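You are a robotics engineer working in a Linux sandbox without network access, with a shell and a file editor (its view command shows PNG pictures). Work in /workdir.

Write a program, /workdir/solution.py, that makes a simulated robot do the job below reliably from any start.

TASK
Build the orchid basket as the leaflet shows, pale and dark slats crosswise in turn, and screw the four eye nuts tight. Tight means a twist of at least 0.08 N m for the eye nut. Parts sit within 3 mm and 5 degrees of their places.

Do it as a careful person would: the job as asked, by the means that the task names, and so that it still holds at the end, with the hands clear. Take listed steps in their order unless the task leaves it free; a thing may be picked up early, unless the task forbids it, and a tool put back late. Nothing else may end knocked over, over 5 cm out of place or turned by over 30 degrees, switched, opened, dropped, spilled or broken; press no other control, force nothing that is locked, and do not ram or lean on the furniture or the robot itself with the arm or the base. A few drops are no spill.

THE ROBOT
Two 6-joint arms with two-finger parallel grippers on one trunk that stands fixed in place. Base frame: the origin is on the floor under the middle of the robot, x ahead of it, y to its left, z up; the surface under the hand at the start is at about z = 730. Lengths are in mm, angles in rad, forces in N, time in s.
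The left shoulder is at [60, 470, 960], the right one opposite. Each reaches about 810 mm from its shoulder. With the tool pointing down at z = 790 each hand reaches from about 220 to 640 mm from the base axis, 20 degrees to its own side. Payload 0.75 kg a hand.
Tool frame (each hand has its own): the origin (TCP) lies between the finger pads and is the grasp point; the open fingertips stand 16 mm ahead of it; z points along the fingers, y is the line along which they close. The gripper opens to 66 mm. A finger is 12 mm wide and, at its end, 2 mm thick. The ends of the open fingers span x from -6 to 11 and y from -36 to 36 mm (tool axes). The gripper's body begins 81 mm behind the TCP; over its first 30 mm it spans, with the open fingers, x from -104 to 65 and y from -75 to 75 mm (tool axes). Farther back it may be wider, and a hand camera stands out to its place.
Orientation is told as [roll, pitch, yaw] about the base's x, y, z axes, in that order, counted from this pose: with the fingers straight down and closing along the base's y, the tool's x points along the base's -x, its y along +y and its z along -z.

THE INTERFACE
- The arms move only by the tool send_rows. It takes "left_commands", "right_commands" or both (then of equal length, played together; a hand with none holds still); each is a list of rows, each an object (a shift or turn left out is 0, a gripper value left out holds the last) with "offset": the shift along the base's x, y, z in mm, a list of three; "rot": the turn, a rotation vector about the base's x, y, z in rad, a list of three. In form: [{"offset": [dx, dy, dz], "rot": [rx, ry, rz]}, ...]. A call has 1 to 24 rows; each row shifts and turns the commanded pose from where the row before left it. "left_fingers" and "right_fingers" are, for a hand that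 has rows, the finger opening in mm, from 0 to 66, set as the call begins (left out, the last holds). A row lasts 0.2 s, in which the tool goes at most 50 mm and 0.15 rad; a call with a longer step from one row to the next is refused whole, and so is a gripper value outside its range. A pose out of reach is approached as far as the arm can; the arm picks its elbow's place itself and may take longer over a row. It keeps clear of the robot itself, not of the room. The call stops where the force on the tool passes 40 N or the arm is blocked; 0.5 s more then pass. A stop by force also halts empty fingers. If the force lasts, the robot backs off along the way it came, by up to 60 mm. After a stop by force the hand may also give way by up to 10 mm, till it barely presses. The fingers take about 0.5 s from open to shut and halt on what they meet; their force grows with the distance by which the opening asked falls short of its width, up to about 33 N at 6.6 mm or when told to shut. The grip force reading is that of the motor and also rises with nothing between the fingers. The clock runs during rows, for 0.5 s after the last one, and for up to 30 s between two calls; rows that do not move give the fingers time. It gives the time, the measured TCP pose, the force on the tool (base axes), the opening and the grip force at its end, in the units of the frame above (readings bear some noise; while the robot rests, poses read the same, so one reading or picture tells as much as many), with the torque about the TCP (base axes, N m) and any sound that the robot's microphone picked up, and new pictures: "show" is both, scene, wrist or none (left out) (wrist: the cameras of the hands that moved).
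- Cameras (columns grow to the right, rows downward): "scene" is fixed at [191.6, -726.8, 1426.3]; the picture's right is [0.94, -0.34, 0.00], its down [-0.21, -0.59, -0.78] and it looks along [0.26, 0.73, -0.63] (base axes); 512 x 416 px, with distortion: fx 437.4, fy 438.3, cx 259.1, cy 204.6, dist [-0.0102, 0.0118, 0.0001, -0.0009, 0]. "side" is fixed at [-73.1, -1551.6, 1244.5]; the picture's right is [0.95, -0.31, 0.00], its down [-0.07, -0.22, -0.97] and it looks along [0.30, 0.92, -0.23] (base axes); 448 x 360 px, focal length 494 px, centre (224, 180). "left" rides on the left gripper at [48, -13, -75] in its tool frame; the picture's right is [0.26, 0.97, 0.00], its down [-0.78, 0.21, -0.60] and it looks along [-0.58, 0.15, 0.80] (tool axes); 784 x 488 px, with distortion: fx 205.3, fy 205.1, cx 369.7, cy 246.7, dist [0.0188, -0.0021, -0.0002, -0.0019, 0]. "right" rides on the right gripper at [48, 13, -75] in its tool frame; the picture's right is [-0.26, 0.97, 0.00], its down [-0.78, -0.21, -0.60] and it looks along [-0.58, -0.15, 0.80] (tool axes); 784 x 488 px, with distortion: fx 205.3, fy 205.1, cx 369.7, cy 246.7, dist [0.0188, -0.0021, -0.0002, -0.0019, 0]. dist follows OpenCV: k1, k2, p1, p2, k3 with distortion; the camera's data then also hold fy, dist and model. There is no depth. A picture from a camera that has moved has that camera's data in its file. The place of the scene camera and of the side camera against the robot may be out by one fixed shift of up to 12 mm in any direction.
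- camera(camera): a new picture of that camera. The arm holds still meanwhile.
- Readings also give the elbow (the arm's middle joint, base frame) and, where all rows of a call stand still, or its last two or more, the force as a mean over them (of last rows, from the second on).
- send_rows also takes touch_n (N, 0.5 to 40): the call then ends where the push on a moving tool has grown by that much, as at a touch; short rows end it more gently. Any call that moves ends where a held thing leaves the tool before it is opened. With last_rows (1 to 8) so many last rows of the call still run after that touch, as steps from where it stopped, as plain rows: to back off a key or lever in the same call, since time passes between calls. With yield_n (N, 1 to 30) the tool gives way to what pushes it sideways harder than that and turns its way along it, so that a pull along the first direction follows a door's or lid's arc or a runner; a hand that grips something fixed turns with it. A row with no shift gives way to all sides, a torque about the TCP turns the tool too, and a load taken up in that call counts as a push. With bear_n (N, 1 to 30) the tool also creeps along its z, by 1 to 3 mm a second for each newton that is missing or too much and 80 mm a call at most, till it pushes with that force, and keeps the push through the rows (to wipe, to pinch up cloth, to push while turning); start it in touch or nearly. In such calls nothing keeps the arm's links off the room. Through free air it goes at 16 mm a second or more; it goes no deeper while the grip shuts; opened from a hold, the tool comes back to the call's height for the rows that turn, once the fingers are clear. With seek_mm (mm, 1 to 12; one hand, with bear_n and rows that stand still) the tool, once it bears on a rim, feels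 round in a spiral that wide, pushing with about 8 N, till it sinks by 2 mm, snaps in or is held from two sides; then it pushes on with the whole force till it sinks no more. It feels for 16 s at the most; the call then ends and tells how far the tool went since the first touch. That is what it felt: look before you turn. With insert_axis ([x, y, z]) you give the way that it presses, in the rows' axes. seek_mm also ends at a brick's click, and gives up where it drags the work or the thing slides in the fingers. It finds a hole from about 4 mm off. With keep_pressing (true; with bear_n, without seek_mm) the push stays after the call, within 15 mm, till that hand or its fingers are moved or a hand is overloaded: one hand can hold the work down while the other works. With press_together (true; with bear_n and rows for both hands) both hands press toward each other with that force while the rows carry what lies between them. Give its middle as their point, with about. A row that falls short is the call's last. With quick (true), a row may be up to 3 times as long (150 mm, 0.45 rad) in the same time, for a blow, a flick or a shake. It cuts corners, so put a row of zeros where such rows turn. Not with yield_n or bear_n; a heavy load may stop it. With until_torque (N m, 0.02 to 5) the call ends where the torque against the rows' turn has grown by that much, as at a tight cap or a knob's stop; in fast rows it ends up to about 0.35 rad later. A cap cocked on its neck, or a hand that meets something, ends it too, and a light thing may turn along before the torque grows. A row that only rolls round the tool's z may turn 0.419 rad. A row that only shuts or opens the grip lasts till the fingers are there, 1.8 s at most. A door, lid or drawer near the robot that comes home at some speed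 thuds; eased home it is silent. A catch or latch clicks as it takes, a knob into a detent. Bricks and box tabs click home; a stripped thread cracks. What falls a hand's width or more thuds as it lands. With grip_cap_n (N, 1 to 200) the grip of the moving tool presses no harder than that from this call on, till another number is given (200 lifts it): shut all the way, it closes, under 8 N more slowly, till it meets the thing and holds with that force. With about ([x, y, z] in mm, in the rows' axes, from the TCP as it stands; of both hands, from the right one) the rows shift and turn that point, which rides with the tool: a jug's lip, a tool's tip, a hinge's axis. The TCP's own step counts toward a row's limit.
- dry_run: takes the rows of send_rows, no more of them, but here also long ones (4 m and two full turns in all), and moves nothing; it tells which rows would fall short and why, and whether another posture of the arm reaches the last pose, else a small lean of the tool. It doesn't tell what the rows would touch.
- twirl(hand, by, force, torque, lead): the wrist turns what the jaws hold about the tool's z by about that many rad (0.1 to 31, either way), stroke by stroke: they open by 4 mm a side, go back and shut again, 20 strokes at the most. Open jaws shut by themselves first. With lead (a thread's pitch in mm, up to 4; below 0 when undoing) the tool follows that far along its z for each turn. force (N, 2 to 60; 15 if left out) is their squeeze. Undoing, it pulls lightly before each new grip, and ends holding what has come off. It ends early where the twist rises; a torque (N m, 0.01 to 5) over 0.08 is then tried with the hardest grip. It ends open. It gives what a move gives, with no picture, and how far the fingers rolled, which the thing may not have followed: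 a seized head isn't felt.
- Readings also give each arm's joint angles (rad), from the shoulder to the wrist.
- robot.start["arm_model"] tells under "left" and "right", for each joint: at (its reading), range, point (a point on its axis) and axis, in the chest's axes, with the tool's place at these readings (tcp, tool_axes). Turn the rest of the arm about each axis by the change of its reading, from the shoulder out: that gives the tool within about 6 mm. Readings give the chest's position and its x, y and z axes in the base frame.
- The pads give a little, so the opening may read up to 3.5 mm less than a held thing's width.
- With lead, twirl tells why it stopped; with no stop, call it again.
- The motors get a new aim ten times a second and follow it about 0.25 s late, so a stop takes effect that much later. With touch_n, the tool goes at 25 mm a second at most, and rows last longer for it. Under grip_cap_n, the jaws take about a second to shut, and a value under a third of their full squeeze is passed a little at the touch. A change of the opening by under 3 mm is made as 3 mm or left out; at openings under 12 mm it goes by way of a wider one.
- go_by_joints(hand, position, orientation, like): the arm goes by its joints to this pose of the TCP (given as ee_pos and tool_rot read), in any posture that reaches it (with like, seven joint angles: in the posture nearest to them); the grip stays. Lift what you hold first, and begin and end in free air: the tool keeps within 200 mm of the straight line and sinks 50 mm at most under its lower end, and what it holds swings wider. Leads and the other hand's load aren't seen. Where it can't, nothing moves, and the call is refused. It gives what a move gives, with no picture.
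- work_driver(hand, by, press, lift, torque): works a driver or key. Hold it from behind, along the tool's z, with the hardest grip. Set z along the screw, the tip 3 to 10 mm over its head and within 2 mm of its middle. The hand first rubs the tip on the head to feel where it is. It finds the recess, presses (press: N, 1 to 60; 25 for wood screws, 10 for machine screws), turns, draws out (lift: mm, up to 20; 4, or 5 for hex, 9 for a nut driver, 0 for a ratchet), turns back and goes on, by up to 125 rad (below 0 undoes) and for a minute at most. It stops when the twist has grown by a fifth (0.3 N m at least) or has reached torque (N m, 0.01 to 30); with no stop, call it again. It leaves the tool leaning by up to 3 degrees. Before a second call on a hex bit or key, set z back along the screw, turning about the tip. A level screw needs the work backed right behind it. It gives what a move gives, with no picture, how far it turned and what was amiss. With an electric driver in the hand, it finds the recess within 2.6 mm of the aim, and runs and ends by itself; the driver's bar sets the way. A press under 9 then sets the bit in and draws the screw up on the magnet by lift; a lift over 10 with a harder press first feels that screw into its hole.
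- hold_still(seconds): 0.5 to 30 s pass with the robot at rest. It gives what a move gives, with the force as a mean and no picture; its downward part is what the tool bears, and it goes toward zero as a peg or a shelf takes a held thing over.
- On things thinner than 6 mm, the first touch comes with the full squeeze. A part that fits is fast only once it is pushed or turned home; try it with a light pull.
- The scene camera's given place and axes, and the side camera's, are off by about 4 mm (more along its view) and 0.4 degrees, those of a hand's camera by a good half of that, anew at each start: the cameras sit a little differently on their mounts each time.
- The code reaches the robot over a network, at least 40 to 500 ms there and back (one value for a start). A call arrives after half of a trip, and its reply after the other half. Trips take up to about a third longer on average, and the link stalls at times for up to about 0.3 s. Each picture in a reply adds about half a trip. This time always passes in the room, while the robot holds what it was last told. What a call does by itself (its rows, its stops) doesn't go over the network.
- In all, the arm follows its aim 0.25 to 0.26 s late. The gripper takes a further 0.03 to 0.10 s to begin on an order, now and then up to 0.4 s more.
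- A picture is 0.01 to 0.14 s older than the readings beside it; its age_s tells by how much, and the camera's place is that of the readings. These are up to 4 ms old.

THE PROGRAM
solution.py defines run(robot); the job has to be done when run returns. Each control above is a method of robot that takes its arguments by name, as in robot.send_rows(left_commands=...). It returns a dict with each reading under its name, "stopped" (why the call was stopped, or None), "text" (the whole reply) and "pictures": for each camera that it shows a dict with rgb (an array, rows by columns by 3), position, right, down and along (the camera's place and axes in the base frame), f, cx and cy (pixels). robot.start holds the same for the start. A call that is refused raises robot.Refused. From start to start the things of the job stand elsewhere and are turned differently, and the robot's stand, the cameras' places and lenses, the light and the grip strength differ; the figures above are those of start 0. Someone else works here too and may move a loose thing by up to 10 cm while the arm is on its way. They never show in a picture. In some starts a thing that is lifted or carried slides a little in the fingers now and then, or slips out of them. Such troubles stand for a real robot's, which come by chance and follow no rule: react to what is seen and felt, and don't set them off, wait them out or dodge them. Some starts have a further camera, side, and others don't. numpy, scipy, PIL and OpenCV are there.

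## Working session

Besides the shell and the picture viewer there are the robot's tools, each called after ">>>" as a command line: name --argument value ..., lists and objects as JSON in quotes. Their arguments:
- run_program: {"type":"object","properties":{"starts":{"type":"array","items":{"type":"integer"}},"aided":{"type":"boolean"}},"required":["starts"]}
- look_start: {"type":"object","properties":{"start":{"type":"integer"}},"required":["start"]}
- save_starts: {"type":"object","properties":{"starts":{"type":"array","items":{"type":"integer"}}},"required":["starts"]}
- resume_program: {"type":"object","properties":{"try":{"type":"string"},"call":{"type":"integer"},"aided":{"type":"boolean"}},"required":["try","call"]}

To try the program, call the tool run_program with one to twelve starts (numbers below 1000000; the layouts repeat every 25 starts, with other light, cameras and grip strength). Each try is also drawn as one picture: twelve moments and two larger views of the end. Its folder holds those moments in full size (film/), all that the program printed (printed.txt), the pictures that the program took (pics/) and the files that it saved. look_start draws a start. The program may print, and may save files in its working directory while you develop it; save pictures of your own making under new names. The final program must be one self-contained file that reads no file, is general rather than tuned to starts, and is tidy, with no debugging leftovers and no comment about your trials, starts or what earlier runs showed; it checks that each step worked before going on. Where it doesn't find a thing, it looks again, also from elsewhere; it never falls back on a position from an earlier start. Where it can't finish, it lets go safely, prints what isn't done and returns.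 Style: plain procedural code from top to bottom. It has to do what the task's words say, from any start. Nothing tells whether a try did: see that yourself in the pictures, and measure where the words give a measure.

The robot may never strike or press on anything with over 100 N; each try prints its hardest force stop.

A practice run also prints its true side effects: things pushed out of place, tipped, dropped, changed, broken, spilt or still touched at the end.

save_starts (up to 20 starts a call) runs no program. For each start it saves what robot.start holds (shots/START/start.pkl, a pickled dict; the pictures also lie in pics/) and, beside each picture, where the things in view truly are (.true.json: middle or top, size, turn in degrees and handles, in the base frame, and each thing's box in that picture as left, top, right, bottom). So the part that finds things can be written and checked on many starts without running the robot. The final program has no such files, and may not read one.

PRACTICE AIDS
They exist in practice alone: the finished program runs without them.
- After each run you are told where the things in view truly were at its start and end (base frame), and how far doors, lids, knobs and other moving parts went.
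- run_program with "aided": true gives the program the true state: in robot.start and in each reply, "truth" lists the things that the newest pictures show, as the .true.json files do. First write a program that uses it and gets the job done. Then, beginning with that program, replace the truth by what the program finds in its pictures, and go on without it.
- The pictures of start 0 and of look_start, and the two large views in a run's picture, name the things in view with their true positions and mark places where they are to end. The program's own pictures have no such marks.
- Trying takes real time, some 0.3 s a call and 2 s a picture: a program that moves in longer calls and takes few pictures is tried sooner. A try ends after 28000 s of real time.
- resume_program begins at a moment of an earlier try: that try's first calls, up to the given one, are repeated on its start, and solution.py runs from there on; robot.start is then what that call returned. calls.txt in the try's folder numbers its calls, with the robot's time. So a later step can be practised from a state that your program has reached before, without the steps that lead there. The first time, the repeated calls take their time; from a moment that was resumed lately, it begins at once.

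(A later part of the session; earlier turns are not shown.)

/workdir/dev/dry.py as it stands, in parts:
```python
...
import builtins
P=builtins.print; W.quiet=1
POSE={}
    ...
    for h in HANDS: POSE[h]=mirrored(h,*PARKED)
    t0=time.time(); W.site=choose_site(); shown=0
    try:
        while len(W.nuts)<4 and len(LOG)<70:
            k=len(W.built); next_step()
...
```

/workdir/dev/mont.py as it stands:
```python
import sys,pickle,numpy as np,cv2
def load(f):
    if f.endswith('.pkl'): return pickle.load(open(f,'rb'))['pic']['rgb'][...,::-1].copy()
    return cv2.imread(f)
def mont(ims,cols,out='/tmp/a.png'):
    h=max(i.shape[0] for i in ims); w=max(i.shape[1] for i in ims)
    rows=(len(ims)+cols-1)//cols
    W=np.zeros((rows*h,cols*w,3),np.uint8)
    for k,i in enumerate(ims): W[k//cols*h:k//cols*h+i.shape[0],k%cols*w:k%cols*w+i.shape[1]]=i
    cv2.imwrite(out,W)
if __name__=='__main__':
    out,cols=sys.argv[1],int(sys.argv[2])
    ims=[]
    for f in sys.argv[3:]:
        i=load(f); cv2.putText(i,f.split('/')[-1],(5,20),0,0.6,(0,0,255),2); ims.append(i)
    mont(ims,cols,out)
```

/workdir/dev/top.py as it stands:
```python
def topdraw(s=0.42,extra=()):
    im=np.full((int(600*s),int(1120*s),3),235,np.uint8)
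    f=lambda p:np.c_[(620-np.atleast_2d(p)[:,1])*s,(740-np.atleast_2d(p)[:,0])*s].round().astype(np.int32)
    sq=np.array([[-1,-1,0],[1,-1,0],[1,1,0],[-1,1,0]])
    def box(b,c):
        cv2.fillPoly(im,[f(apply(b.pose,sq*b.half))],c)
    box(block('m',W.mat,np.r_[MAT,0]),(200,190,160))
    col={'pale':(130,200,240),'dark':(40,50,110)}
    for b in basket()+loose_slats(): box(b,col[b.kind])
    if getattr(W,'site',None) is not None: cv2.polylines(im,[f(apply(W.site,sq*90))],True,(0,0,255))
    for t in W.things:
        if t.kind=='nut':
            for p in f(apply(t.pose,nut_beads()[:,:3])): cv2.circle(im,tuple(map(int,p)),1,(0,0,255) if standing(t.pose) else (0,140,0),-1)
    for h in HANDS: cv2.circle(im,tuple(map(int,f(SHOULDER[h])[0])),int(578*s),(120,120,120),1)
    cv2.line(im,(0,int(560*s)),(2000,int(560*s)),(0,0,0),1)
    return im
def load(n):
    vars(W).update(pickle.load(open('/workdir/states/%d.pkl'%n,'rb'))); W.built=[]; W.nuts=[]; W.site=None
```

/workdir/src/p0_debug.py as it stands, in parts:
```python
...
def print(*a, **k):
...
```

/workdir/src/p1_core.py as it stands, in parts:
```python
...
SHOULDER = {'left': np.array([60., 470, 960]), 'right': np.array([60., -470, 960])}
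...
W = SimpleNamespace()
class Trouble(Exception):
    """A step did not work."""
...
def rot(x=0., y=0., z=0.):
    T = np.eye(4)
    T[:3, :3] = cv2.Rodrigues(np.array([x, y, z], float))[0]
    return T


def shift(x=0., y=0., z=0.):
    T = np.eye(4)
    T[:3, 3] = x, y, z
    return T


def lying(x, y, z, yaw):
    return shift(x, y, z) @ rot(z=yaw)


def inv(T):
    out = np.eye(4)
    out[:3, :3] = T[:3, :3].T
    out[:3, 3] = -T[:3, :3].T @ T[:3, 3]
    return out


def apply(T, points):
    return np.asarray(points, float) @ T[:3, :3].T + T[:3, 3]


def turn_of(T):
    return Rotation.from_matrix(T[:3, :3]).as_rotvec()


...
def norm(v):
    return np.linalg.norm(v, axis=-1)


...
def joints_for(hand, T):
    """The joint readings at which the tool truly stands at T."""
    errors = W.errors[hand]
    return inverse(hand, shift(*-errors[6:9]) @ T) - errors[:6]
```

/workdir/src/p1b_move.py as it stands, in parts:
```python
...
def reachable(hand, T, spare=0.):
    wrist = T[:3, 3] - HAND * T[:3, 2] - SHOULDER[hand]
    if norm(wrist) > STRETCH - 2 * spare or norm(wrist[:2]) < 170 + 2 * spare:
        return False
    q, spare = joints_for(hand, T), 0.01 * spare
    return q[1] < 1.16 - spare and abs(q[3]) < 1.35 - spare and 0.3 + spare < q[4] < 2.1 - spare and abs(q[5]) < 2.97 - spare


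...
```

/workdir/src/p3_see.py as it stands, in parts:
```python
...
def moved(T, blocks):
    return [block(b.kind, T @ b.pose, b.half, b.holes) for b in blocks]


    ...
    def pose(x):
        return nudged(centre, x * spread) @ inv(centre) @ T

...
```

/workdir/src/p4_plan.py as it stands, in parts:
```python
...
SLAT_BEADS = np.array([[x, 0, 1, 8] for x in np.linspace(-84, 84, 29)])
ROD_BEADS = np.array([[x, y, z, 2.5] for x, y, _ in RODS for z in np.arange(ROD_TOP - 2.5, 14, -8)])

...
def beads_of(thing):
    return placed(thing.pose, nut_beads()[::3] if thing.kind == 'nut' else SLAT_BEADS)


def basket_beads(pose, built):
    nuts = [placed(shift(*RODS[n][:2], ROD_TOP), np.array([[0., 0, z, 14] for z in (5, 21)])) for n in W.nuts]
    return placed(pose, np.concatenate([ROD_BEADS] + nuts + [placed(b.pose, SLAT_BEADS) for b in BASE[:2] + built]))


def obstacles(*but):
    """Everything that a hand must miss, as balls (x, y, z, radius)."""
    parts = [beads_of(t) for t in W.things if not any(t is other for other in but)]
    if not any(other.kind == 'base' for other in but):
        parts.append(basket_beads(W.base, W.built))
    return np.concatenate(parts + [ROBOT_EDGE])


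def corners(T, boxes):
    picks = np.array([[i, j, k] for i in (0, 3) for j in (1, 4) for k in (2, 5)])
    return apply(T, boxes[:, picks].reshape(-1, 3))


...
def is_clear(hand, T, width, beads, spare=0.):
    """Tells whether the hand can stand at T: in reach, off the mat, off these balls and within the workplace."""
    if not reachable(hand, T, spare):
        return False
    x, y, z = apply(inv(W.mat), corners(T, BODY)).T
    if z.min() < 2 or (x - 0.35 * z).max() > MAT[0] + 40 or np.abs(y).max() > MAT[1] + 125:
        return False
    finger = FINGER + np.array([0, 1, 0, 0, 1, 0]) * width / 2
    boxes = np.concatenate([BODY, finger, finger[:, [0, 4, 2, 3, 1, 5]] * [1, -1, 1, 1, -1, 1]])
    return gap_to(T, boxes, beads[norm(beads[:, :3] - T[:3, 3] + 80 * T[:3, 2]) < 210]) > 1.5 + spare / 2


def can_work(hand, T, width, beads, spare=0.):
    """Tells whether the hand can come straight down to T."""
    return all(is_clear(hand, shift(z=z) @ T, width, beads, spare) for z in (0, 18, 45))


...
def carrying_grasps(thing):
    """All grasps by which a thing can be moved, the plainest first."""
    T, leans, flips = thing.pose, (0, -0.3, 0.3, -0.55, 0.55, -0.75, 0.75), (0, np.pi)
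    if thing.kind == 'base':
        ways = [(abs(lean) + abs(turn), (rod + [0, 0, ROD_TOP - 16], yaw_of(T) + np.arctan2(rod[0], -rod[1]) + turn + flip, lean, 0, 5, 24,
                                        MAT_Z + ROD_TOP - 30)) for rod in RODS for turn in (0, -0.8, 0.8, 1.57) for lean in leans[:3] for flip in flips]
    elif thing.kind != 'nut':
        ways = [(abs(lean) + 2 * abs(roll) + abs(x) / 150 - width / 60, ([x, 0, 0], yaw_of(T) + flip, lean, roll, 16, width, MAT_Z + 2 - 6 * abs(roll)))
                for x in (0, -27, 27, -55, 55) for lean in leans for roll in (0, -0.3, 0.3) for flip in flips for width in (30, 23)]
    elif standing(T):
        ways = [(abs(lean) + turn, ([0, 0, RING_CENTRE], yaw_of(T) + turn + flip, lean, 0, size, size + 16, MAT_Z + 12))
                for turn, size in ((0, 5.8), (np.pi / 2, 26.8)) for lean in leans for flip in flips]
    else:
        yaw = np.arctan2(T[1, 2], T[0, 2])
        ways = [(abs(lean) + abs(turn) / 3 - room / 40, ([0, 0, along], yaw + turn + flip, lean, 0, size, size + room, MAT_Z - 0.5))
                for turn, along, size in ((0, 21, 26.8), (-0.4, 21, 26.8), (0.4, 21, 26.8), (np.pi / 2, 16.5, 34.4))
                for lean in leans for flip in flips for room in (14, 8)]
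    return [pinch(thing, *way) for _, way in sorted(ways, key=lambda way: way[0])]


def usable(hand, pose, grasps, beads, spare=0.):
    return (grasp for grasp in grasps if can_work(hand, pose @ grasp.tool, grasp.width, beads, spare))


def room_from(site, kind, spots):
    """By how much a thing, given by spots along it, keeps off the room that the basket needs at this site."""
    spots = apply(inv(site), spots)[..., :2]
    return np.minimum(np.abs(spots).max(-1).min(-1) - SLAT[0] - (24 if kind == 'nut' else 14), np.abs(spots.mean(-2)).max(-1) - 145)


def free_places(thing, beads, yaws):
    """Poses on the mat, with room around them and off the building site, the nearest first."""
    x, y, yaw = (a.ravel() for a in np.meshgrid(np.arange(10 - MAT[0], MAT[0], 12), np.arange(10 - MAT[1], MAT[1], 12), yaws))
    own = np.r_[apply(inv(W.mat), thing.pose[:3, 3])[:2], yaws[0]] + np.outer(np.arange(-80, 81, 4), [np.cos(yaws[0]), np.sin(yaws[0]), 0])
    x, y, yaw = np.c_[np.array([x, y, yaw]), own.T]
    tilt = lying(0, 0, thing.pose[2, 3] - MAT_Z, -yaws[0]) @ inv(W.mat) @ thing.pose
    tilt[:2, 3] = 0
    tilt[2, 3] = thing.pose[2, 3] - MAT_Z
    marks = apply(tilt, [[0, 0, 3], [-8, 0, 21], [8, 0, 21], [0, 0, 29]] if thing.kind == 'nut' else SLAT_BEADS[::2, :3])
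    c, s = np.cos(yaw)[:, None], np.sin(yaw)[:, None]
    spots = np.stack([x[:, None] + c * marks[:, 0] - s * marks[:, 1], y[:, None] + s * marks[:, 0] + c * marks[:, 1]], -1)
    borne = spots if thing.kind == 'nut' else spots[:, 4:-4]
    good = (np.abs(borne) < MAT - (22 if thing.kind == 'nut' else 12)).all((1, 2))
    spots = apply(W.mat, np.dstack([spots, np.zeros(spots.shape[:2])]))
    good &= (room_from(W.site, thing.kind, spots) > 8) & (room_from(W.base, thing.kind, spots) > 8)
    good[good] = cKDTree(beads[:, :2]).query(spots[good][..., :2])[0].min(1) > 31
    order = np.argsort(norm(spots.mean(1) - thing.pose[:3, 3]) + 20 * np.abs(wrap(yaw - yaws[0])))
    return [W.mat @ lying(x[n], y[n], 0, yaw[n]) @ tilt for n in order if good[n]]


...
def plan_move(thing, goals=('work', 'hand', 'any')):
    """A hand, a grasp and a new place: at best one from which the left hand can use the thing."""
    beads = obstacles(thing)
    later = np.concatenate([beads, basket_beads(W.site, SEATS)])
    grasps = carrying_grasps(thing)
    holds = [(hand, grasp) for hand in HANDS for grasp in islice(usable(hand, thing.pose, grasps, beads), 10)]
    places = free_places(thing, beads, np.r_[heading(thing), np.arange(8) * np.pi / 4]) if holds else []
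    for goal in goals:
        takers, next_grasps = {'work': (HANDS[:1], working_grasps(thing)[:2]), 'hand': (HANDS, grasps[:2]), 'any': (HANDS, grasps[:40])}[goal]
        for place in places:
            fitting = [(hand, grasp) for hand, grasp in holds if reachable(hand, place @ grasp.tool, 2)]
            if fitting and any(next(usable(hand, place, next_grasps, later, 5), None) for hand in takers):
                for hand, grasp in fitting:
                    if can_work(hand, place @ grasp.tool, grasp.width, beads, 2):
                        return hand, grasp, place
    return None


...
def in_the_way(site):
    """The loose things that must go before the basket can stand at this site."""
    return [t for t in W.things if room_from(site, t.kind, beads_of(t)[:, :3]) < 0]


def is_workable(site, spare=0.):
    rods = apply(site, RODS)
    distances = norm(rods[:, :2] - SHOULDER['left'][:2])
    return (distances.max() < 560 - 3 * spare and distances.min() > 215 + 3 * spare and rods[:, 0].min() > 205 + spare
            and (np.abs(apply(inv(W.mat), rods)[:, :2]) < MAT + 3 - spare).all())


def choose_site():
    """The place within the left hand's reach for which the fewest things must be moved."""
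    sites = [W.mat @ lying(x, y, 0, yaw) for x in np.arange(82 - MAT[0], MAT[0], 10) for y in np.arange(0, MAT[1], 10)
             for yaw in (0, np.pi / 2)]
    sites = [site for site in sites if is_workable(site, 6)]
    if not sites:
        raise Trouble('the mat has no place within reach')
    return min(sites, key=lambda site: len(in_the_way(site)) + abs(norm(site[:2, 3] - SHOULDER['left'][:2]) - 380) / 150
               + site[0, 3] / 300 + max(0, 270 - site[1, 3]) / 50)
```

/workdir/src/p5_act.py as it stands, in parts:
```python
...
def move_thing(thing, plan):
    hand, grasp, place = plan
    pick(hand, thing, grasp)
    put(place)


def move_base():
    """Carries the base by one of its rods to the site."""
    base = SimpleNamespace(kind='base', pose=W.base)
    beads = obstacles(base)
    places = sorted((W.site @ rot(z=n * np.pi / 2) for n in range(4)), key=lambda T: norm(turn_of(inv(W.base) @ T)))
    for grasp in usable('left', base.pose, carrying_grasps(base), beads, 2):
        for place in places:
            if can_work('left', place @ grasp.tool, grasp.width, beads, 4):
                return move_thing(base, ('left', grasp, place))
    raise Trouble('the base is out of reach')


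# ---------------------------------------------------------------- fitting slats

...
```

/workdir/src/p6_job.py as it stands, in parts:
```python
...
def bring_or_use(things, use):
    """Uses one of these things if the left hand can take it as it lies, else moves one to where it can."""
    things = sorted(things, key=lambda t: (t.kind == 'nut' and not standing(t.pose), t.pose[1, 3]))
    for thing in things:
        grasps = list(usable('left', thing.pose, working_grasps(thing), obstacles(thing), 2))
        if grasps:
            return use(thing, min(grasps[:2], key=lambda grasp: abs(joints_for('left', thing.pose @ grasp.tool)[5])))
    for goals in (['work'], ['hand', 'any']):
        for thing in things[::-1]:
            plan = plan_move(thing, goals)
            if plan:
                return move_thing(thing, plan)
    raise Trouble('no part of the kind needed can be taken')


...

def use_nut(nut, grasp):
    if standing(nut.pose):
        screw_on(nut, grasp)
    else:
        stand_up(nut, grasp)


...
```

```bash
cd /workdir && sed -i 's/ or np.abs(y).max() > MAT\[1\] + 125:/ or np.maximum(y, -y - z).max() > MAT[1] + 125:/' src/p4_plan.py && export OMP_NUM_THREADS=1 OPENBLAS_NUM_THREADS=1; timeout 550 python3 dev/dry.py 0 2 4 6 8 10 & timeout 550 python3 dev/dry.py 1 3 5 7 9 11; wait
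```

```text
1 40 9s Lp Lp Lp Ld Ln Lb Lp* Lp* Lp* Lp* Ld* Ld* Lp Lp* Rp-0.3 Lp* Ld* Ld* Rp Lp* Rp Lp* Rd-0.6 Ld* Rd Ld* Rp Lp* Rp Lp* Ln-0.7 Ln Ln-0.7 Ln Rn Ln+0.8 Ln Rn Ln+0.8 Ln
FAIL Trouble('the site cannot be cleared') ('left', array([525.1 , 260.66, 807.  ]), array([-0.42,  0.72,  1.33,  0.02,  1.11, -0.41]), array([573.1 , 260.53, 807.  ]), array([-0.39,  0.88,  1.01,  0.02,  1.26, -0.38])) 
3 4 1s Lp Lp Ld Ld
0 39 11s Lp Lp Lp Ld Ln Lb Lp* Lp* Lp* Lp* Ld* Ld* Lp* Rp Lp* Ld* Ld* Rp Lp* Rp Lp* Rd Ld* Rd Ld* Rp Lp* Rp Lp* Ln-0.7 Ln Ln+0.8 Ln Ln-0.3 Ln-0.7 Ln Rn Ln+0.8 Ln
FAIL Trouble('the site cannot be cleared') ('left', array([519.21, 313.16, 807.  ]), array([-0.34,  0.65,  1.47, -0.01,  1.  , -0.31]), array([567.21, 313.73, 807.  ]), array([-0.31,  0.79,  1.19, -0.01,  1.13, -0.28])) 
2 4 1s Lp Lp Ld Ld
FAIL Trouble('the site cannot be cleared') ('left', array([424.83, 259.37, 807.  ]), array([-0.52,  0.47,  1.79,  0.01,  0.89, -0.48]), array([288.12, 258.58, 807.  ]), array([-0.74,  0.21,  2.25,  0.01,  0.7 , -0.7 ])) 
4 2 2s Lp Ld
5 41 12s Lp Lp Lp Ld Ln-0.3 Lb Lp* Lp* Lp* Lp* Ld* Ld* Lp* Rp-0.3 Lp* Ld* Rd-0.3 Ld* Rp-0.3 Lp* Rp Lp* Ld-0.6 Ld* Rd Ld* Rp Lp* Rp Lp* Ln-0.7 Ln Ln-0.6 Ln-0.7 Ln Ln-0.3 Ln-0.7 Ln Rn Ln+0.8 Ln
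6 37 10s Lp Ld Lb Lp* Lp* Lp* Lp* Ld* Ld* Lp* Rp Lp* Ld* Ld* Rp Lp* Rp Lp* Rd Ld* Rd Ld* Rp Lp* Rp Lp* Ln-0.7 Ln Ln Ln-0.7 Ln Rn Ln+0.8 Ln Rn Ln+0.8 Ln
FAIL Trouble('no part of the kind needed can be taken') ('left', array([516.63, 130.68, 819.27]), array([-0.89,  0.91,  1.2 ,  0.98,  1.17, -1.89]), array([520.95, 133.17, 817.  ]), array([-0.61,  0.98,  0.79, -0.07,  1.38,  0.5 ])) 
7 37 8s Lp Ld Ld Ld Ln Lb Lp* Lp* Lp* Lp* Ld* Ld* Lp* Lp-0.3 Lp* Ld* Ld* Rp Lp* Rp Lp* Rd-0.3 Ld* Rd Ld* Rp Lp* Rp Lp* Ln+0.8 Ln Ln Ln-0.7 Ln Ln+0.3 Ln-0.7 Ln
FAIL Trouble('the site cannot be cleared') ('left', array([444.16, 439.98, 807.  ]), array([-0.08,  0.4 ,  1.94,  0.01,  0.82, -0.25]), array([284.09, 258.02, 807.  ]), array([-0.76,  0.22,  2.24,  0.01,  0.68, -0.02])) 
9 2 1s Lp Lp
8 39 11s Lp Lp Lp Ld Lb Lp* Lp* Lp* Lp* Ld* Ld* Lp* Rp Lp* Ld* Ld* Rp Lp* Rp Lp* Rd Ld* Rd Ld* Rp Lp* Rp Lp* Ln-0.7 Ln Ln-0.3 Ln-0.7 Ln Rn Ln+0.8 Ln Rn Ln+0.8 Ln
FAIL Trouble('the site cannot be cleared') ('left', array([354.13, 420.55, 804.5 ]), array([-0.14,  0.2 ,  2.28, -0.05,  0.67, -2.25]), array([400.37, 199.  , 804.5 ]), array([-0.65,  0.52,  1.72, -0.05,  0.92, -0.63])) 
10 1 3s Ln
11 39 8s Lp Lp Ld Ld Ln Lb Lp* Lp* Lp* Lp* Ld* Ld* Lp* Rp Lp* Ld* Ld* Rp Lp* Rp Lp* Ld-0.6 Ld* Rd Ld* Rp Lp* Rp Lp* Ln-0.7 Ln Ln+0.8 Ln Ln Ln-0.7 Ln Rn Ln+0.8 Ln
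```

```bash
cd /workdir && python3 -c "
import cv2,numpy as np
a,b=cv2.imread('/tmp/a0.png'),cv2.imread('/tmp/a1.png'); cv2.imwrite('/tmp/a.png',np.vstack([a,b]))"
```

```text
(no output)
```

View /tmp/a.png

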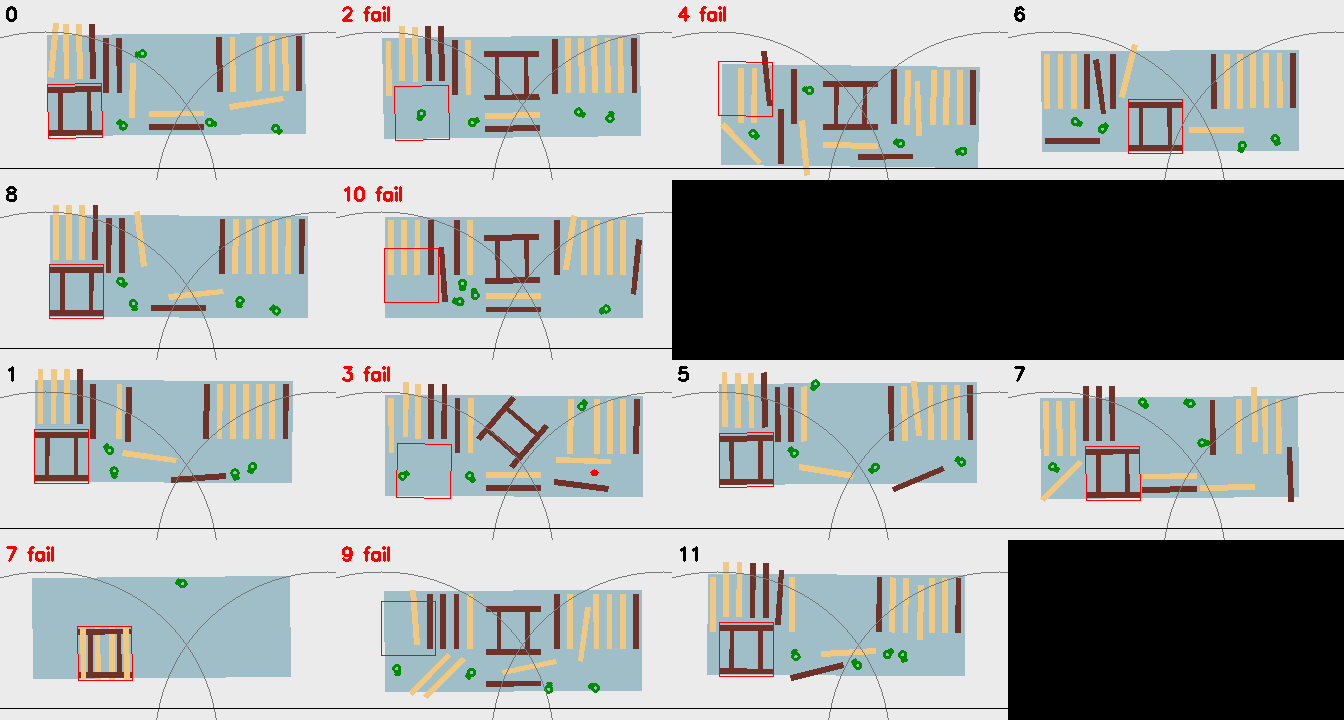

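```bash
cd /workdir && python3 - <<'EOF'
p='src/p4_plan.py'; s=open(p).read()
i=s.index('def choose_site():')
s=s[:i]+'''def plan_any(things):
    """One of these things, and a plan to move it."""
    for goals in (['work'], ['hand', 'any']):
        for thing in things:
            plan = plan_move(thing, goals)
            if plan:
                return thing, plan
    return None


def plan_base_move():
    """The base as a thing, and a plan to carry it by one of its rods to the site."""
    base = SimpleNamespace(kind='base', pose=W.base)
    beads = obstacles(base)
    places = sorted((W.site @ rot(z=n * np.pi / 2) for n in range(4)), key=lambda T: norm(turn_of(inv(W.base) @ T)))
    return next(((base, ('left', grasp, place)) for grasp in usable('left', base.pose, carrying_grasps(base), beads, 2)
                 for place in places if can_work('left', place @ grasp.tool, grasp.width, beads, 4)), None)


def can_clear_site():
    """Tries the clearing of the site out in thought."""
    real, W.things = W.things, [SimpleNamespace(kind=t.kind, pose=t.pose) for t in W.things]
    while move := plan_any(in_the_way(W.site)):
        move[0].pose = move[1][2]
    cleared = not in_the_way(W.site) and plan_base_move()
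    W.things = real
    return cleared


def choose_site():
    """Sets W.site to a place within the left hand's reach for which few things must be moved."""
    def cost(site):
        return (len(in_the_way(site)) + abs(norm(site[:2, 3] - SHOULDER['left'][:2]) - 380) / 150
                + site[0, 3] / 30 + max(0, 270 - site[1, 3]) / 50)

    sites = [W.mat @ shift(x, y) for x in np.arange(82 - MAT[0], MAT[0], 10) for y in np.arange(0, MAT[1], 11)]
    sites = sorted((site for site in sites if is_workable(site, 6)), key=cost)
    while sites:
        W.site = sites[0]
        print('site', W.site[:2, 3], len(in_the_way(W.site)))  #D
        if can_clear_site():
            return
        sites = [site for site in sites if norm(site[:2, 3] - W.site[:2, 3]) > 30]
    raise Trouble('the mat has no room for the basket')
'''
s=s.replace("""((0, 21, 26.8), (-0.4, 21, 26.8), (0.4, 21, 26.8), (np.pi / 2, 16.5, 34.4))""","""[(np.pi / 2, 16.5, 34.4)] + [(turn, 21, 26.8) for turn in (0, -0.3, 0.3, -0.6, 0.6)]""")
s=s.replace("(0, -0.3, 0.3, -0.55, 0.55, -0.75, 0.75)","(0, -0.3, 0.3, -0.55, 0.55, -0.68, 0.78)")
s=s.replace("[0].min(1) > 31","[0].min(1) > 30")
s=s.replace("""    later = np.concatenate([beads, basket_beads(W.site, SEATS)])
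""","""    rest = [t for t in W.things if thing.kind == 'nut' and t.kind != 'nut']
    later = np.concatenate([obstacles(thing, *rest, SimpleNamespace(kind='base')), basket_beads(W.site, SEATS)])
""")
open(p,'w').write(s)
p='src/p5_act.py'; s=open(p).read()
i=s.index('def move_base():'); j=s.index('# ---------------------------------------------------------------- fitting slats')
s=s[:i]+s[j:]
open(p,'w').write(s)
p='src/p6_job.py'; s=open(p).read()
i=s.index("    for goals in (['work']"); j=s.index('def use_nut')
s=s[:i]+'''    move = plan_any(things[::-1])
    if not move:
        raise Trouble('no part of the kind needed can be taken')
    move_thing(*move)


def clear_site():
    things = in_the_way(W.site)
    move = plan_any(things) if things else plan_base_move()
    if not move:
        raise Trouble('the site cannot be cleared')
    move_thing(*move)


'''+s[j:]
open(p,'w').write(s)
p='dev/dry.py'; s=open(p).read()
s=s.replace("W.site=choose_site(); shown=0\n    try:\n","shown=0\n    try:\n        choose_site(); LOG.append('%.0fs'%(time.time()-t0))\n").replace(" WAY,"," WAY if 'way' in str(e) else '',")
open(p,'w').write(s)
EOF
export OMP_NUM_THREADS=1 OPENBLAS_NUM_THREADS=1; timeout 570 python3 dev/dry.py $(seq 0 12) > /tmp/o1 & timeout 570 python3 dev/dry.py $(seq 13 24) > /tmp/o2; wait; cat /tmp/o1 /tmp/o2 | sed 's/ L[pd]\*/ */g'; python3 -c "
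import cv2,numpy as np
a,b=cv2.imread('/tmp/a0.png'),cv2.imread('/tmp/a13.png'); cv2.imwrite('/tmp/a.png',np.vstack([a,b]))"
```

```text
0 40 11s 1s Lp Lp Lp Ld Ln Lb * * * * * * * Rp * * * Rp * Rp * Rd * Rd * Rp * Rp * Ln-0.7 Ln Ln-0.7 Ln Ln-0.3 Ln-0.7 Ln Rn Ln+0.8 Ln
1 41 9s 1s Lp Lp Lp Ld Ln Lb * * * * * * Lp * Rp-0.3 * * * Rp * Rp * Rd-0.6 * Rd * Rp * Rp * Ln-0.7 Ln Ln-0.7 Ln Rn Ln+0.8 Ln Rn Ln+0.8 Ln
2 44 12s 2s Lp Lp Lp Ld Ld Ln Lb * * * * * * * Rp * * * Rp * Rp * Rd * Rd * Rp * Rp * Ln-0.7 Ln Ln Ln Ln Ln-0.7 Ln Rn Ln+0.8 Ln Rn Ln+0.8 Ln
3 40 13s 1s Lp Lp Lp Ld Ln Lb * * * * * * * Rp * * * Rp * Rp * Ld-0.6 * Rd * Rp * Rp * Ln-0.7 Ln Ln Ln-0.7 Ln Rn-0.3 Ln+0.8 Ln Rn Ln
FAIL Trouble('the mat has no room for the basket')  
4 0 60s 
5 42 12s 1s Lp Lp Lp Ld Ln Lb * * * * * * * Rp-0.3 * * Rd-0.3 * Rp-0.3 * Rp * Ld-0.6 * Rd * Rp * Rp * Ln-0.7 Ln Ln+0.6 Ln-0.7 Ln Ln-0.3 Ln-0.7 Ln Rn Ln+0.8 Ln
6 38 10s 1s Lp Ld Lb * * * * * * * Rp * * * Rp * Rp * Rd * Rd * Rp * Rp * Ln-0.7 Ln Ln Ln-0.7 Ln Rn Ln+0.8 Ln Rn Ln+0.8 Ln
FAIL Trouble('no part of the kind needed can be taken')  
7 37 9s 1s Lp Ld Ld Ld Ln Lb * * * * * * * Lp-0.3 * * * Rp * Rp * Rd-0.3 * Rd * Rp * Rp * Ln+0.8 Ln Ln-0.7 Ln Ln-0.3 Ln-0.7 Ln
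8 40 11s 1s Lp Lp Lp Ld Lb * * * * * * * Rp * * * Rp * Rp * Rd * Rd * Rp * Rp * Ln-0.7 Ln Ln-0.3 Ln-0.7 Ln Rn Ln+0.8 Ln Rn Ln+0.8 Ln
9 41 15s 2s Lp Ld Ld Ln Rd Lb * * * * * * * Rp * * Rd * Rp * Rp * Ld-0.3 * Rd * Rp * Rp * Ln-0.7 Ln Ln-0.7 Ln Rn-0.3 Ln-0.7 Ln Rn-0.3 Ln+0.8 Ln
10 40 13s 2s Lp Lp Lp Ld Ld Ln Lb * * * * * * * Rp * * * Rp * Rp * Rd-0.3 * Rd * Rp * Rp * Ln+0.8 Ln Ln-0.7 Ln Ln-0.7 Ln Rn Ln+0.8 Ln
11 39 8s 1s Lp Lp Lp Ld Ln Lb * * * * * * * Rp * * * Rp * Rp * Ld-0.7 * Rd * Rp * Rp * Ln-0.7 Ln Ln+0.8 Ln Ln-0.7 Ln Rn Ln+0.8 Ln
12 41 8s 1s Lp Ld Ld Ld Lb * * * * * * * Lp-0.3 * * * Rp * Rp * Ld-0.7 * Rd * Rp * Rp * Ln Ln-0.7 Ln Ln-0.6 Ln-0.7 Ln Ln Ln+0.8 Ln Rn Ln+0.8 Ln
13 41 14s 3s Lp Lp Lp Ld Ln Ln Lb * * * * * * * Rp * * * Rp * Rp * Rd * Rd * Rp * Rp * Ln-0.7 Ln Ln-0.7 Ln Rn Ln+0.8 Ln Rn Ln+0.8 Ln
14 39 11s 1s Lp Lp Ln Rd Lb * * * * * * * Rp * * Rd * Rp * Rp * Ld+0.6 * Rd * Rp * Rp * Ln-0.7 Ln Ln-0.7 Ln Ln-0.7 Ln Rn+0.3 Ln-0.7 Ln[ WARN:0@0.013] global loadsave.cpp:275 findDecoder imread_('/tmp/a13.png'): can't open/read file: check file path/integrity
Traceback (most recent call last):
  File "<string>", line 3, in <module>
    a,b=cv2.imread('/tmp/a0.png'),cv2.imread('/tmp/a13.png'); cv2.imwrite('/tmp/a.png',np.vstack([a,b]))
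                                                                                       ~~~~~~~~~^^^^^^^
ValueError: all the input arrays must have same number of dimensions, but the array at index 0 has 3 dimension(s) and the array at index 1 has 2 dimension(s)
```

View /tmp/a.png

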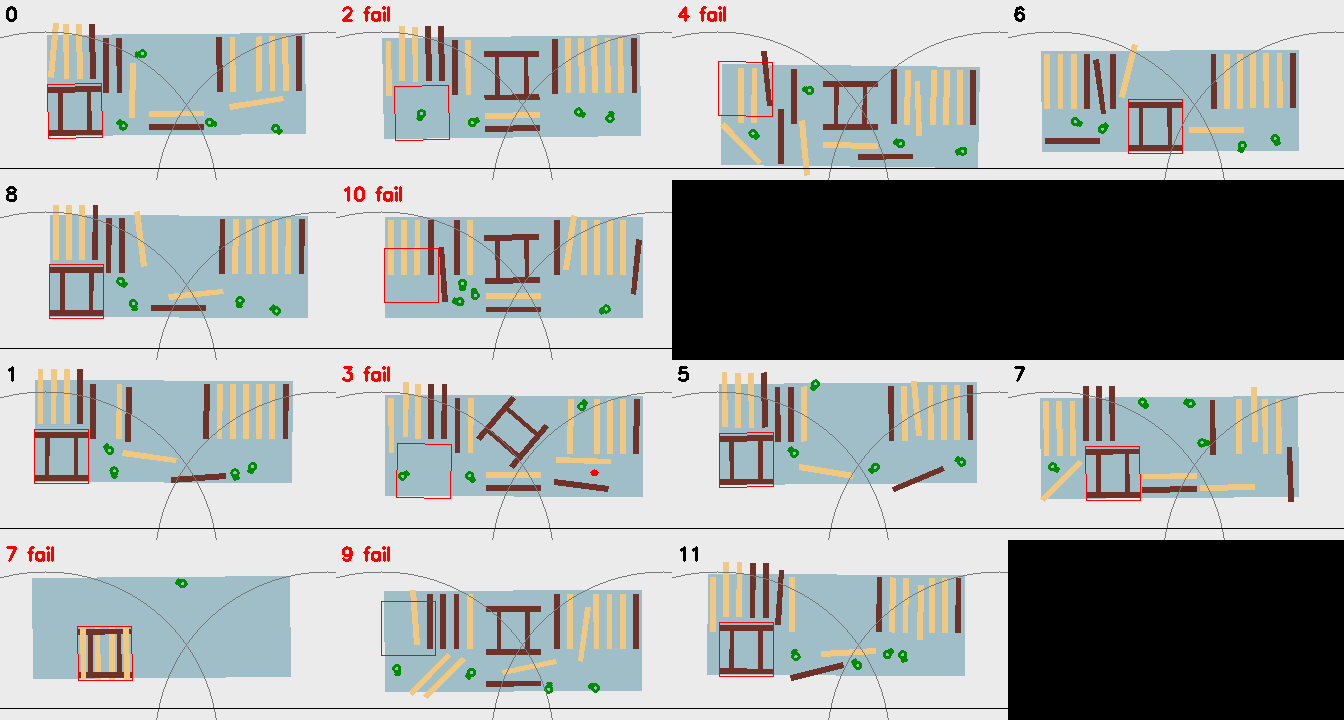

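```bash
cd /workdir && python3 - <<'EOF'
p='src/p4_plan.py'; s=open(p).read()
s=s.replace("""    while move := plan_any(in_the_way(W.site)):
        move[0].pose = move[1][2]
""","""    for _ in in_the_way(W.site):
        move = plan_any(in_the_way(W.site))
        if not move:
            break
        move[0].pose = move[1][2]
""")
s=s.replace("""    return [t for t in W.things if room_from(site, t.kind, beads_of(t)[:, :3]) < 0]
""","""    return [t for t in W.things if room_from(site, t.kind, apply(t.pose, MARKS[t.kind])) < 0]
""")
s=s.replace("""    marks = apply(tilt, [[0, 0, 3], [-8, 0, 21], [8, 0, 21], [0, 0, 29]] if thing.kind == 'nut' else SLAT_BEADS[::2, :3])
""","""    marks = apply(tilt, MARKS[thing.kind])
""")
s=s.replace("""ROD_BEADS =""","""MARKS = {'pale': SLAT_BEADS[::2, :3], 'dark': SLAT_BEADS[::2, :3], 'nut': [[0, 0, 3], [-8, 0, 21], [8, 0, 21], [0, 0, 29]]}
ROD_BEADS =""")
s=s.replace("""                    if can_work(hand, place @ grasp.tool, grasp.width, beads, 2):
""","""                    if can_work(hand, place @ grasp.tool, grasp.width, beads, 2):
                        print('plan', goal, thing.kind, thing.pose[:2, 3], place[:2, 3])  #D
""")
open(p,'w').write(s)
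EOF
export OMP_NUM_THREADS=1 OPENBLAS_NUM_THREADS=1; sed 's/W.quiet=1/W.quiet=0/' dev/dry.py > /tmp/dryv.py; timeout 200 python3 /tmp/dryv.py 2 7 | grep -E "plan . *|FAIL|== pick left nut|== stand" | tail -n 32 & timeout 300 python3 dev/dry.py $(seq 15 24) | sed 's/ L[pd]\*/ */g' > /tmp/o2; wait; cat /tmp/o2
```

```text
== stand [324.03 -29.97 765.28] [320.46 -36.16 739.  ]
== pick left nut [320.46 -36.16 739.  ] lean 0.0 [ 0.  0. 28.]
plan work pale [516.07 230.03] [350.36 455.82]
plan work dark [515.34 317.93] [563.33 318.28]
plan work dark [515.11 361.82] [563.1  362.15]
plan work dark [515.69 273.96] [563.69 274.3 ]
plan work nut [382.75 279.78] [302.17 479.43]
plan work pale [516.07 230.03] [350.36 455.82]
plan work dark [515.34 317.93] [563.33 318.28]
plan work dark [515.11 361.82] [563.1  362.15]
plan work dark [515.69 273.96] [563.69 274.3 ]
plan work nut [382.75 279.78] [302.17 479.43]
== pick left nut [382.75 279.78 749.36] lean 0 [-0.93 10.47 21.41]
plan work pale [ 316.51 -110.76] [306.59 -72.55]
plan work pale [ 518.68 -148.45] [366.3  -36.07]
plan work pale [ 559.82 -200.17] [413.82  24.31]
plan work dark [518.19 -60.66] [449.82  24.6 ]
plan work dark [ 358.99 -319.38] [342.49 -60.26]
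plan work pale [ 519.19 -236.36] [378.3  -35.97]
plan work pale [ 519.49 -280.27] [378.3  -35.97]
== pick left nut [465.   -45.32 749.64] lean 0.78 [ 0.13 12.15 22.37]
== stand [405.31  18.09 765.06] [401.92  12.22 739.  ]
== pick left nut [401.92  12.22 739.  ] lean 0.0 [ 0.  0. 28.]
== pick left nut [302.17 479.43 749.36] lean -0.68 [-0.04 10.11 27.02]
== stand [426.14 478.1  768.81] [422.17 480.39 739.  ]
== pick left nut [422.17 480.39 739.  ] lean 0.0 [ 0.  0. 28.]
plan work nut [586.35 159.81] [568.66 169.55]
== pick left nut [586.35 159.81 748.98] lean -0.3 [ 3.28  9.32 13.91]
== pick left nut [568.66 169.55 748.98] lean -0.68 [ 0.17 10.83 27.24]
== stand [556.47 198.45 769.27] [556.47 193.46 739.  ]
== pick left nut [556.47 193.46 739.  ] lean 0.0 [ 0.  0. 28.]
FAIL Trouble('no part of the kind needed can be taken')  
15 40 10s 1s Lp Lp Ld Ln Lp+0.3 Lb * * * * * * * Rp-0.3 * * * Rp * Rp * Rd-0.3 * Rd * Rp * Rp * Ln-0.7 Ln Ln Ln-0.7 Ln Rn-0.7 Ln+0.8 Ln Ln-0.3 Ln
16 38 7s 0s Lp Lp Ld Lb * * * * * * * Rp-0.3 * * * Rp * Rp * Ld-0.6 * Rd * Rp * Rp * Ln-0.7 Ln Ln-0.7 Ln Ln Ln+0.8 Ln Ln+0.3 Ln+0.8 Ln
17 41 10s 1s Lp Ld Ld Ld Rn+0.6 Ln Lb * * * * * * * Rp * * * Rp * Rp * Rd * Rd * Rp * Rp * Ln+0.8 Ln Ln-0.7 Ln Rn-0.3 Ln+0.8 Ln Rn Ln+0.8 Ln
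18 70 14s 1s Lp Lp Ld Ln Lb * * * * * * * Rp * * * Rp * Rp * Rd * Rd * Rp * Rp * Ln-0.7 Ln Ln-0.7 Ln Rn Ln-0.3 Ln-0.3 Ln-0.3 Ln-0.3 Ln-0.3 Ln-0.3 Ln-0.3 Ln-0.3 Ln-0.3 Ln-0.3 Ln-0.3 Ln-0.3 Ln-0.3 Ln-0.3 Ln-0.3 Ln-0.3 Ln-0.3 Ln-0.3 Ln-0.3 Ln-0.3 Ln-0.3 Ln-0.3 Ln-0.3 Ln-0.3 Ln-0.3 Ln-0.3 Ln-0.3 Ln-0.3 Ln-0.3 Ln-0.3 Ln-0.3 Ln-0.3 Ln-0.3 Ln-0.3 Ln-0.3 Ln-0.3
19 41 13s 3s Lp Lp Lp Ld Ln Ln Lb * * * * * * * Rp * * * Rp * Rp * Rd * Rd * Rp * Rp * Ln-0.7 Ln Ln-0.7 Ln Rn Ln+0.8 Ln Rn Ln-0.7 Ln
20 41 11s 1s Lp Ld Ld Ln Ln Lb * * * * * * * Rp * * Ld-0.3 * Rp * Rp * Ld-0.3 * Rd * Rp * Rp * Ln-0.7 Ln Ln-0.7 Ln Ln-0.6 Ln+0.8 Ln Rn Ln+0.8 Ln
21 41 13s 1s Lp Lp Lp Ld Ln Lb * * * * * * * Rp * * * Rp * Rp * Rd-0.3 * Rd * Rp * Rp * Ln-0.7 Ln Ln-0.6 Ln+0.8 Ln Rn Ln+0.8 Ln Rn Ln+0.8 Ln
22 41 10s 1s Lp Ld Ld Ld Ln Lb * * * * * * * Rp-0.3 * * * Rp * Rp * Ld-0.3 * Rd * Rp * Rp * Ln-0.7 Ln Ln-0.3 Ln-0.7 Ln Rn Ln+0.8 Ln Rn Ln+0.8 Ln
23 41 12s 1s Lp Lp Lp Ld Lb * * * * * * * Rp * * * Rp * Rp * Rd-0.3 * Rd * Rp * Rp * Ln Ln-0.7 Ln Ln Ln-0.7 Ln Rn Ln+0.8 Ln Rn Ln+0.8 Ln
24 41 9s 1s Lp Lp Ld Ld Ln Lb * * * * * * * Rp * * * Rp * Rp * Ld-0.3 * Rd * Rp * Rp * Ln-0.7 Ln Ln Ln-0.7 Ln Rn Ln+0.8 Ln Rn Ln+0.8 Ln
```

```bash
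cd /workdir && export OMP_NUM_THREADS=1 OPENBLAS_NUM_THREADS=1; timeout 200 python3 /tmp/dryv.py 18 | grep -E "^plan|FAIL|== pick left nut|== stand|site" | sed -n '1p;24,34p' & timeout 200 python3 /tmp/dryv.py 2 | grep -E "^plan|FAIL|== pick left nut|== stand|site" | tail -n 24 >/tmp/o2; wait; cat /tmp/o2
cat > /tmp/t2.py <<'EOF'
exec(open('/workdir/dev/env.py').read()); exec(open('/workdir/dev/top.py').read())
load(7); W.held=None; W.base=W.site=lying(364,272,739,0)
t=min(W.things,key=lambda t:norm(t.pose[:2,3]-[603,31])); W.things=[t]; print(t.pose)
for g in carrying_grasps(t):
    T=t.pose@g.tool; d=norm(T[:3,3]-200*T[:3,2]-SHOULDER['left'])
    if d<600: print(g.lean,g.width,round(d),joints_for('left',T),[is_clear('left',shift(z=z)@T,g.width,obstacles(t)) for z in (0,18,45)],corners(T,BODY)[:,2].min())
print(W.errors)
EOF
python3 /tmp/t2.py
```

```text
site [318.85 152.18] 4
plan work nut [244.66 -64.22] [255.94 -90.08]
plan work nut [255.94 -90.08] [ 255.79 -102.08]
== pick left nut [255.94 -90.08 749.06] lean -0.3 [ 0.1  11.54 23.85]
plan work nut [ 255.79 -102.08] [ 255.79 -102.08]
== pick left nut [ 255.79 -102.08  749.06] lean -0.3 [ 0.1  11.54 23.85]
plan work nut [ 255.79 -102.08] [ 255.79 -102.08]
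== pick left nut [ 255.79 -102.08  749.06] lean -0.3 [ 0.1  11.54 23.85]
plan work nut [ 255.79 -102.08] [ 255.79 -102.08]
== pick left nut [ 255.79 -102.08  749.06] lean -0.3 [ 0.1  11.54 23.85]
plan work nut [ 255.79 -102.08] [ 255.79 -102.08]
== pick left nut [ 255.79 -102.08  749.06] lean -0.3 [ 0.1  11.54 23.85]
plan work dark [ 521.19 -108.58] [416.02   0.99]
plan work dark [ 524.04 -372.22] [356.45 -35.73]
plan work pale [ 523.09 -284.01] [380.31 -23.44]
plan work pale [ 523.49 -327.95] [380.31 -23.44]
== pick left nut [341.43 216.11 749.32] lean -0.68 [-0.01 10.02 27.04]
== stand [373.71 190.23 768.76] [377.72 192.55 739.  ]
== pick left nut [377.72 192.55 739.  ] lean 0.0 [ 0.  0. 28.]
plan work nut [342.75 149.38] [318.58 119.83]
== pick left nut [342.75 149.38 749.34] lean 0 [ 0.03  9.1  15.72]
plan work nut [318.58 119.83] [306.73 107.69]
== pick left nut [318.58 119.83 749.34] lean 0 [ 0.03 10.51 21.55]
plan work nut [306.73 107.69] [306.87  95.69]
== pick left nut [306.73 107.69 749.34] lean 0 [ 0.03 10.51 21.55]
== pick left nut [306.87  95.69 749.34] lean -0.68 [ 0.03 10.11 27.03]
== stand [316.28 115.84 768.82] [318.58 119.83 739.  ]
== pick left nut [318.58 119.83 739.  ] lean 0.0 [ 0.  0. 28.]
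plan work nut [ 356.72 -203.55] [ 334.18 -180.  ]
== pick left nut [ 334.18 -180.    749.31] lean 0.78 [ 0.07 12.5  22.6 ]
== stand [324.02 -29.99 765.34] [320.46 -36.16 739.  ]
== pick left nut [320.46 -36.16 739.  ] lean 0.0 [ 0.  0. 28.]
plan work nut [ 366.13 -297.4 ] [ 370.04 -167.57]
== pick left nut [ 370.04 -167.57  749.29] lean 0.78 [-0.   12.42 22.61]
== stand [324.03 -29.97 765.28] [320.46 -36.16 739.  ]
== pick left nut [320.46 -36.16 739.  ] lean 0.0 [ 0.  0. 28.]
[[  0.92  -0.07  -0.37 603.39]
 [ -0.38  -0.23  -0.9   30.64]
 [ -0.02   0.97  -0.24 749.13]
 [  0.     0.     0.     1.  ]]
0.78 40.8 600 [-0.53  1.45  0.24 -0.74  0.98  1.14] [False, False, False] 751.7697590505568
-0.55 48.4 599 [-0.73  1.36  0.34  0.16  0.94  2.77] [False, False, False] 766.3127196020529
0.78 34.8 600 [-0.53  1.45  0.24 -0.74  0.98  1.14] [False, False, False] 751.7697590505568
-0.68 48.4 580 [-0.75  1.2   0.72  0.33  0.62  2.59] [False, np.True_, np.True_] 747.9012861969009
-0.55 42.4 599 [-0.73  1.36  0.34  0.16  0.94  2.77] [False, False, False] 766.3127196020529
0.78 48.4 571 [-0.75  1.16  0.83  0.53  0.48 -0.75] [False, np.True_, np.True_] 751.7697590505569
-0.68 42.4 580 [-0.75  1.2   0.72  0.33  0.62  2.59] [False, np.True_, np.True_] 747.9012861969009
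0.78 42.4 571 [-0.75  1.16  0.83  0.53  0.48 -0.75] [False, np.True_, np.True_] 751.7697590505569
{'left': array([-0.02,  0.  , -0.  ,  0.07, -0.01, -0.07, -7.43, -0.42,  0.6 , -1.73, -2.48, -4.  ,  0.  ,  0.  ,  0.  ]), 'right': array([-0.  , -0.  ,  0.01,  0.03,  0.02,  0.01,  7.43,  0.42,  1.17,  1.08, -1.02, -1.2 , -0.  , -0.  ,  0.  ])}
```

```bash
cd /workdir && sed -i 's/spots\[:, 4:-4\]/spots[:, 5:-5]/' src/p4_plan.py && sed -i 's/q\[1\] < 1.16 - spare/q[1] < 1.2 - spare/' src/p1b_move.py && python3 - <<'EOF'
p='src/p6_job.py'; s=open(p).read()
s=s.replace("""        clear_site()
    elif len(W.built) < len(SEATS):""","""        return clear_site()
    W.site = W.base
    if len(W.built) < len(SEATS):""")
open(p,'w').write(s)
EOF
export OMP_NUM_THREADS=1 OPENBLAS_NUM_THREADS=1; timeout 270 python3 dev/dry.py $(seq 0 10) > /tmp/o1 & timeout 270 python3 dev/dry.py $(seq 11 24) > /tmp/o2; wait; cat /tmp/o1 /tmp/o2 | sed 's/ L[pd]\*/ */g' | cut -c1-60; python3 -c "
import cv2,numpy as np
a,b=cv2.imread('/tmp/a0.png'),cv2.imread('/tmp/a11.png'); cv2.imwrite('/tmp/a.png',np.vstack([a,b]))"
```

```text
0 40 10s 1s Lp Lp Lp Ld Ln Lb * * * * * * * Rp * * * Rp * Rp
1 41 9s 0s Lp Lp Lp Ld Ln Lb * * * * * * Lp * Rp-0.3 * * * R
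2 42 12s 2s Lp Lp Lp Ld Ld Ln Lb * * * * * * * Rp * * * Rp *
3 40 13s 1s Lp Lp Lp Ld Ln Lb * * * * * * * Rp * * * Rp * Rp
FAIL Trouble('the mat has no room for the basket')  
4 0 57s 
5 42 12s 1s Lp Lp Lp Ld Ln Lb * * * * * * * Rp-0.3 * * Rd-0.
6 38 10s 0s Lp Ld Lb * * * * * * * Rp * * * Rp * Rp * Rd * R
7 40 9s 1s Lp Ld Ld Ld Ln Lb * * * * * * * Lp-0.3 * * * Rp *
8 40 11s 0s Lp Lp Lp Ld Lb * * * * * * * Rp * * * Rp * Rp * 
9 41 15s 2s Lp Ld Ld Rn+0.6 Rd Lb * * * * * * * Rp * * Ld+0.
10 40 12s 2s Lp Lp Lp Ld Ld Ln Lb * * * * * * * Rp * * * Rp 
11 39 7s 1s Lp Lp Lp Ld Ln Lb * * * * * * * Rp * * * Rp * Rp
12 41 7s 0s Lp Ld Ld Ld Lb * * * * * * * Lp-0.3 * * * Rp * R
13 41 14s 3s Lp Lp Lp Ld Ln Ln Lb * * * * * * * Rp * * * Rp 
14 39 11s 1s Lp Lp Ln Rd Lb * * * * * * * Rp * * Rd * Rp * R
15 40 10s 1s Lp Lp Lp Ld Ln Lb * * * * * * * Rp-0.3 * * * Rp
16 38 7s 1s Lp Lp Ld Lb * * * * * * * Rp-0.3 * * * Rp * Rp *
17 41 11s 1s Lp Ld Ld Ld Rn+0.6 Ln Lb * * * * * * * Rp * * *
18 39 10s 1s Lp Lp Ld Ln Lb * * * * * * * Rp * * * Rp * Rp *
19 41 12s 1s Ld Ld Ld Lp-0.3 Lb * * * * * * Lp-0.3 * Rp * * 
20 41 11s 1s Lp Ld Ld Ln Ln Lb * * * * * * * Rp * * Ld-0.3 *
21 41 13s 1s Lp Lp Lp Ld Ln Lb * * * * * * * Rp * * * Rp * R
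22 41 10s 1s Lp Ld Ld Ld Ln Lb * * * * * * * Rp-0.3 * * * Rp
23 41 12s 1s Lp Lp Lp Ld Lb * * * * * * * Rp * * * Rp * Rp *
24 41 10s 1s Lp Lp Ld Ld Ln Lb * * * * * * * Rp * * * Rp * R
```

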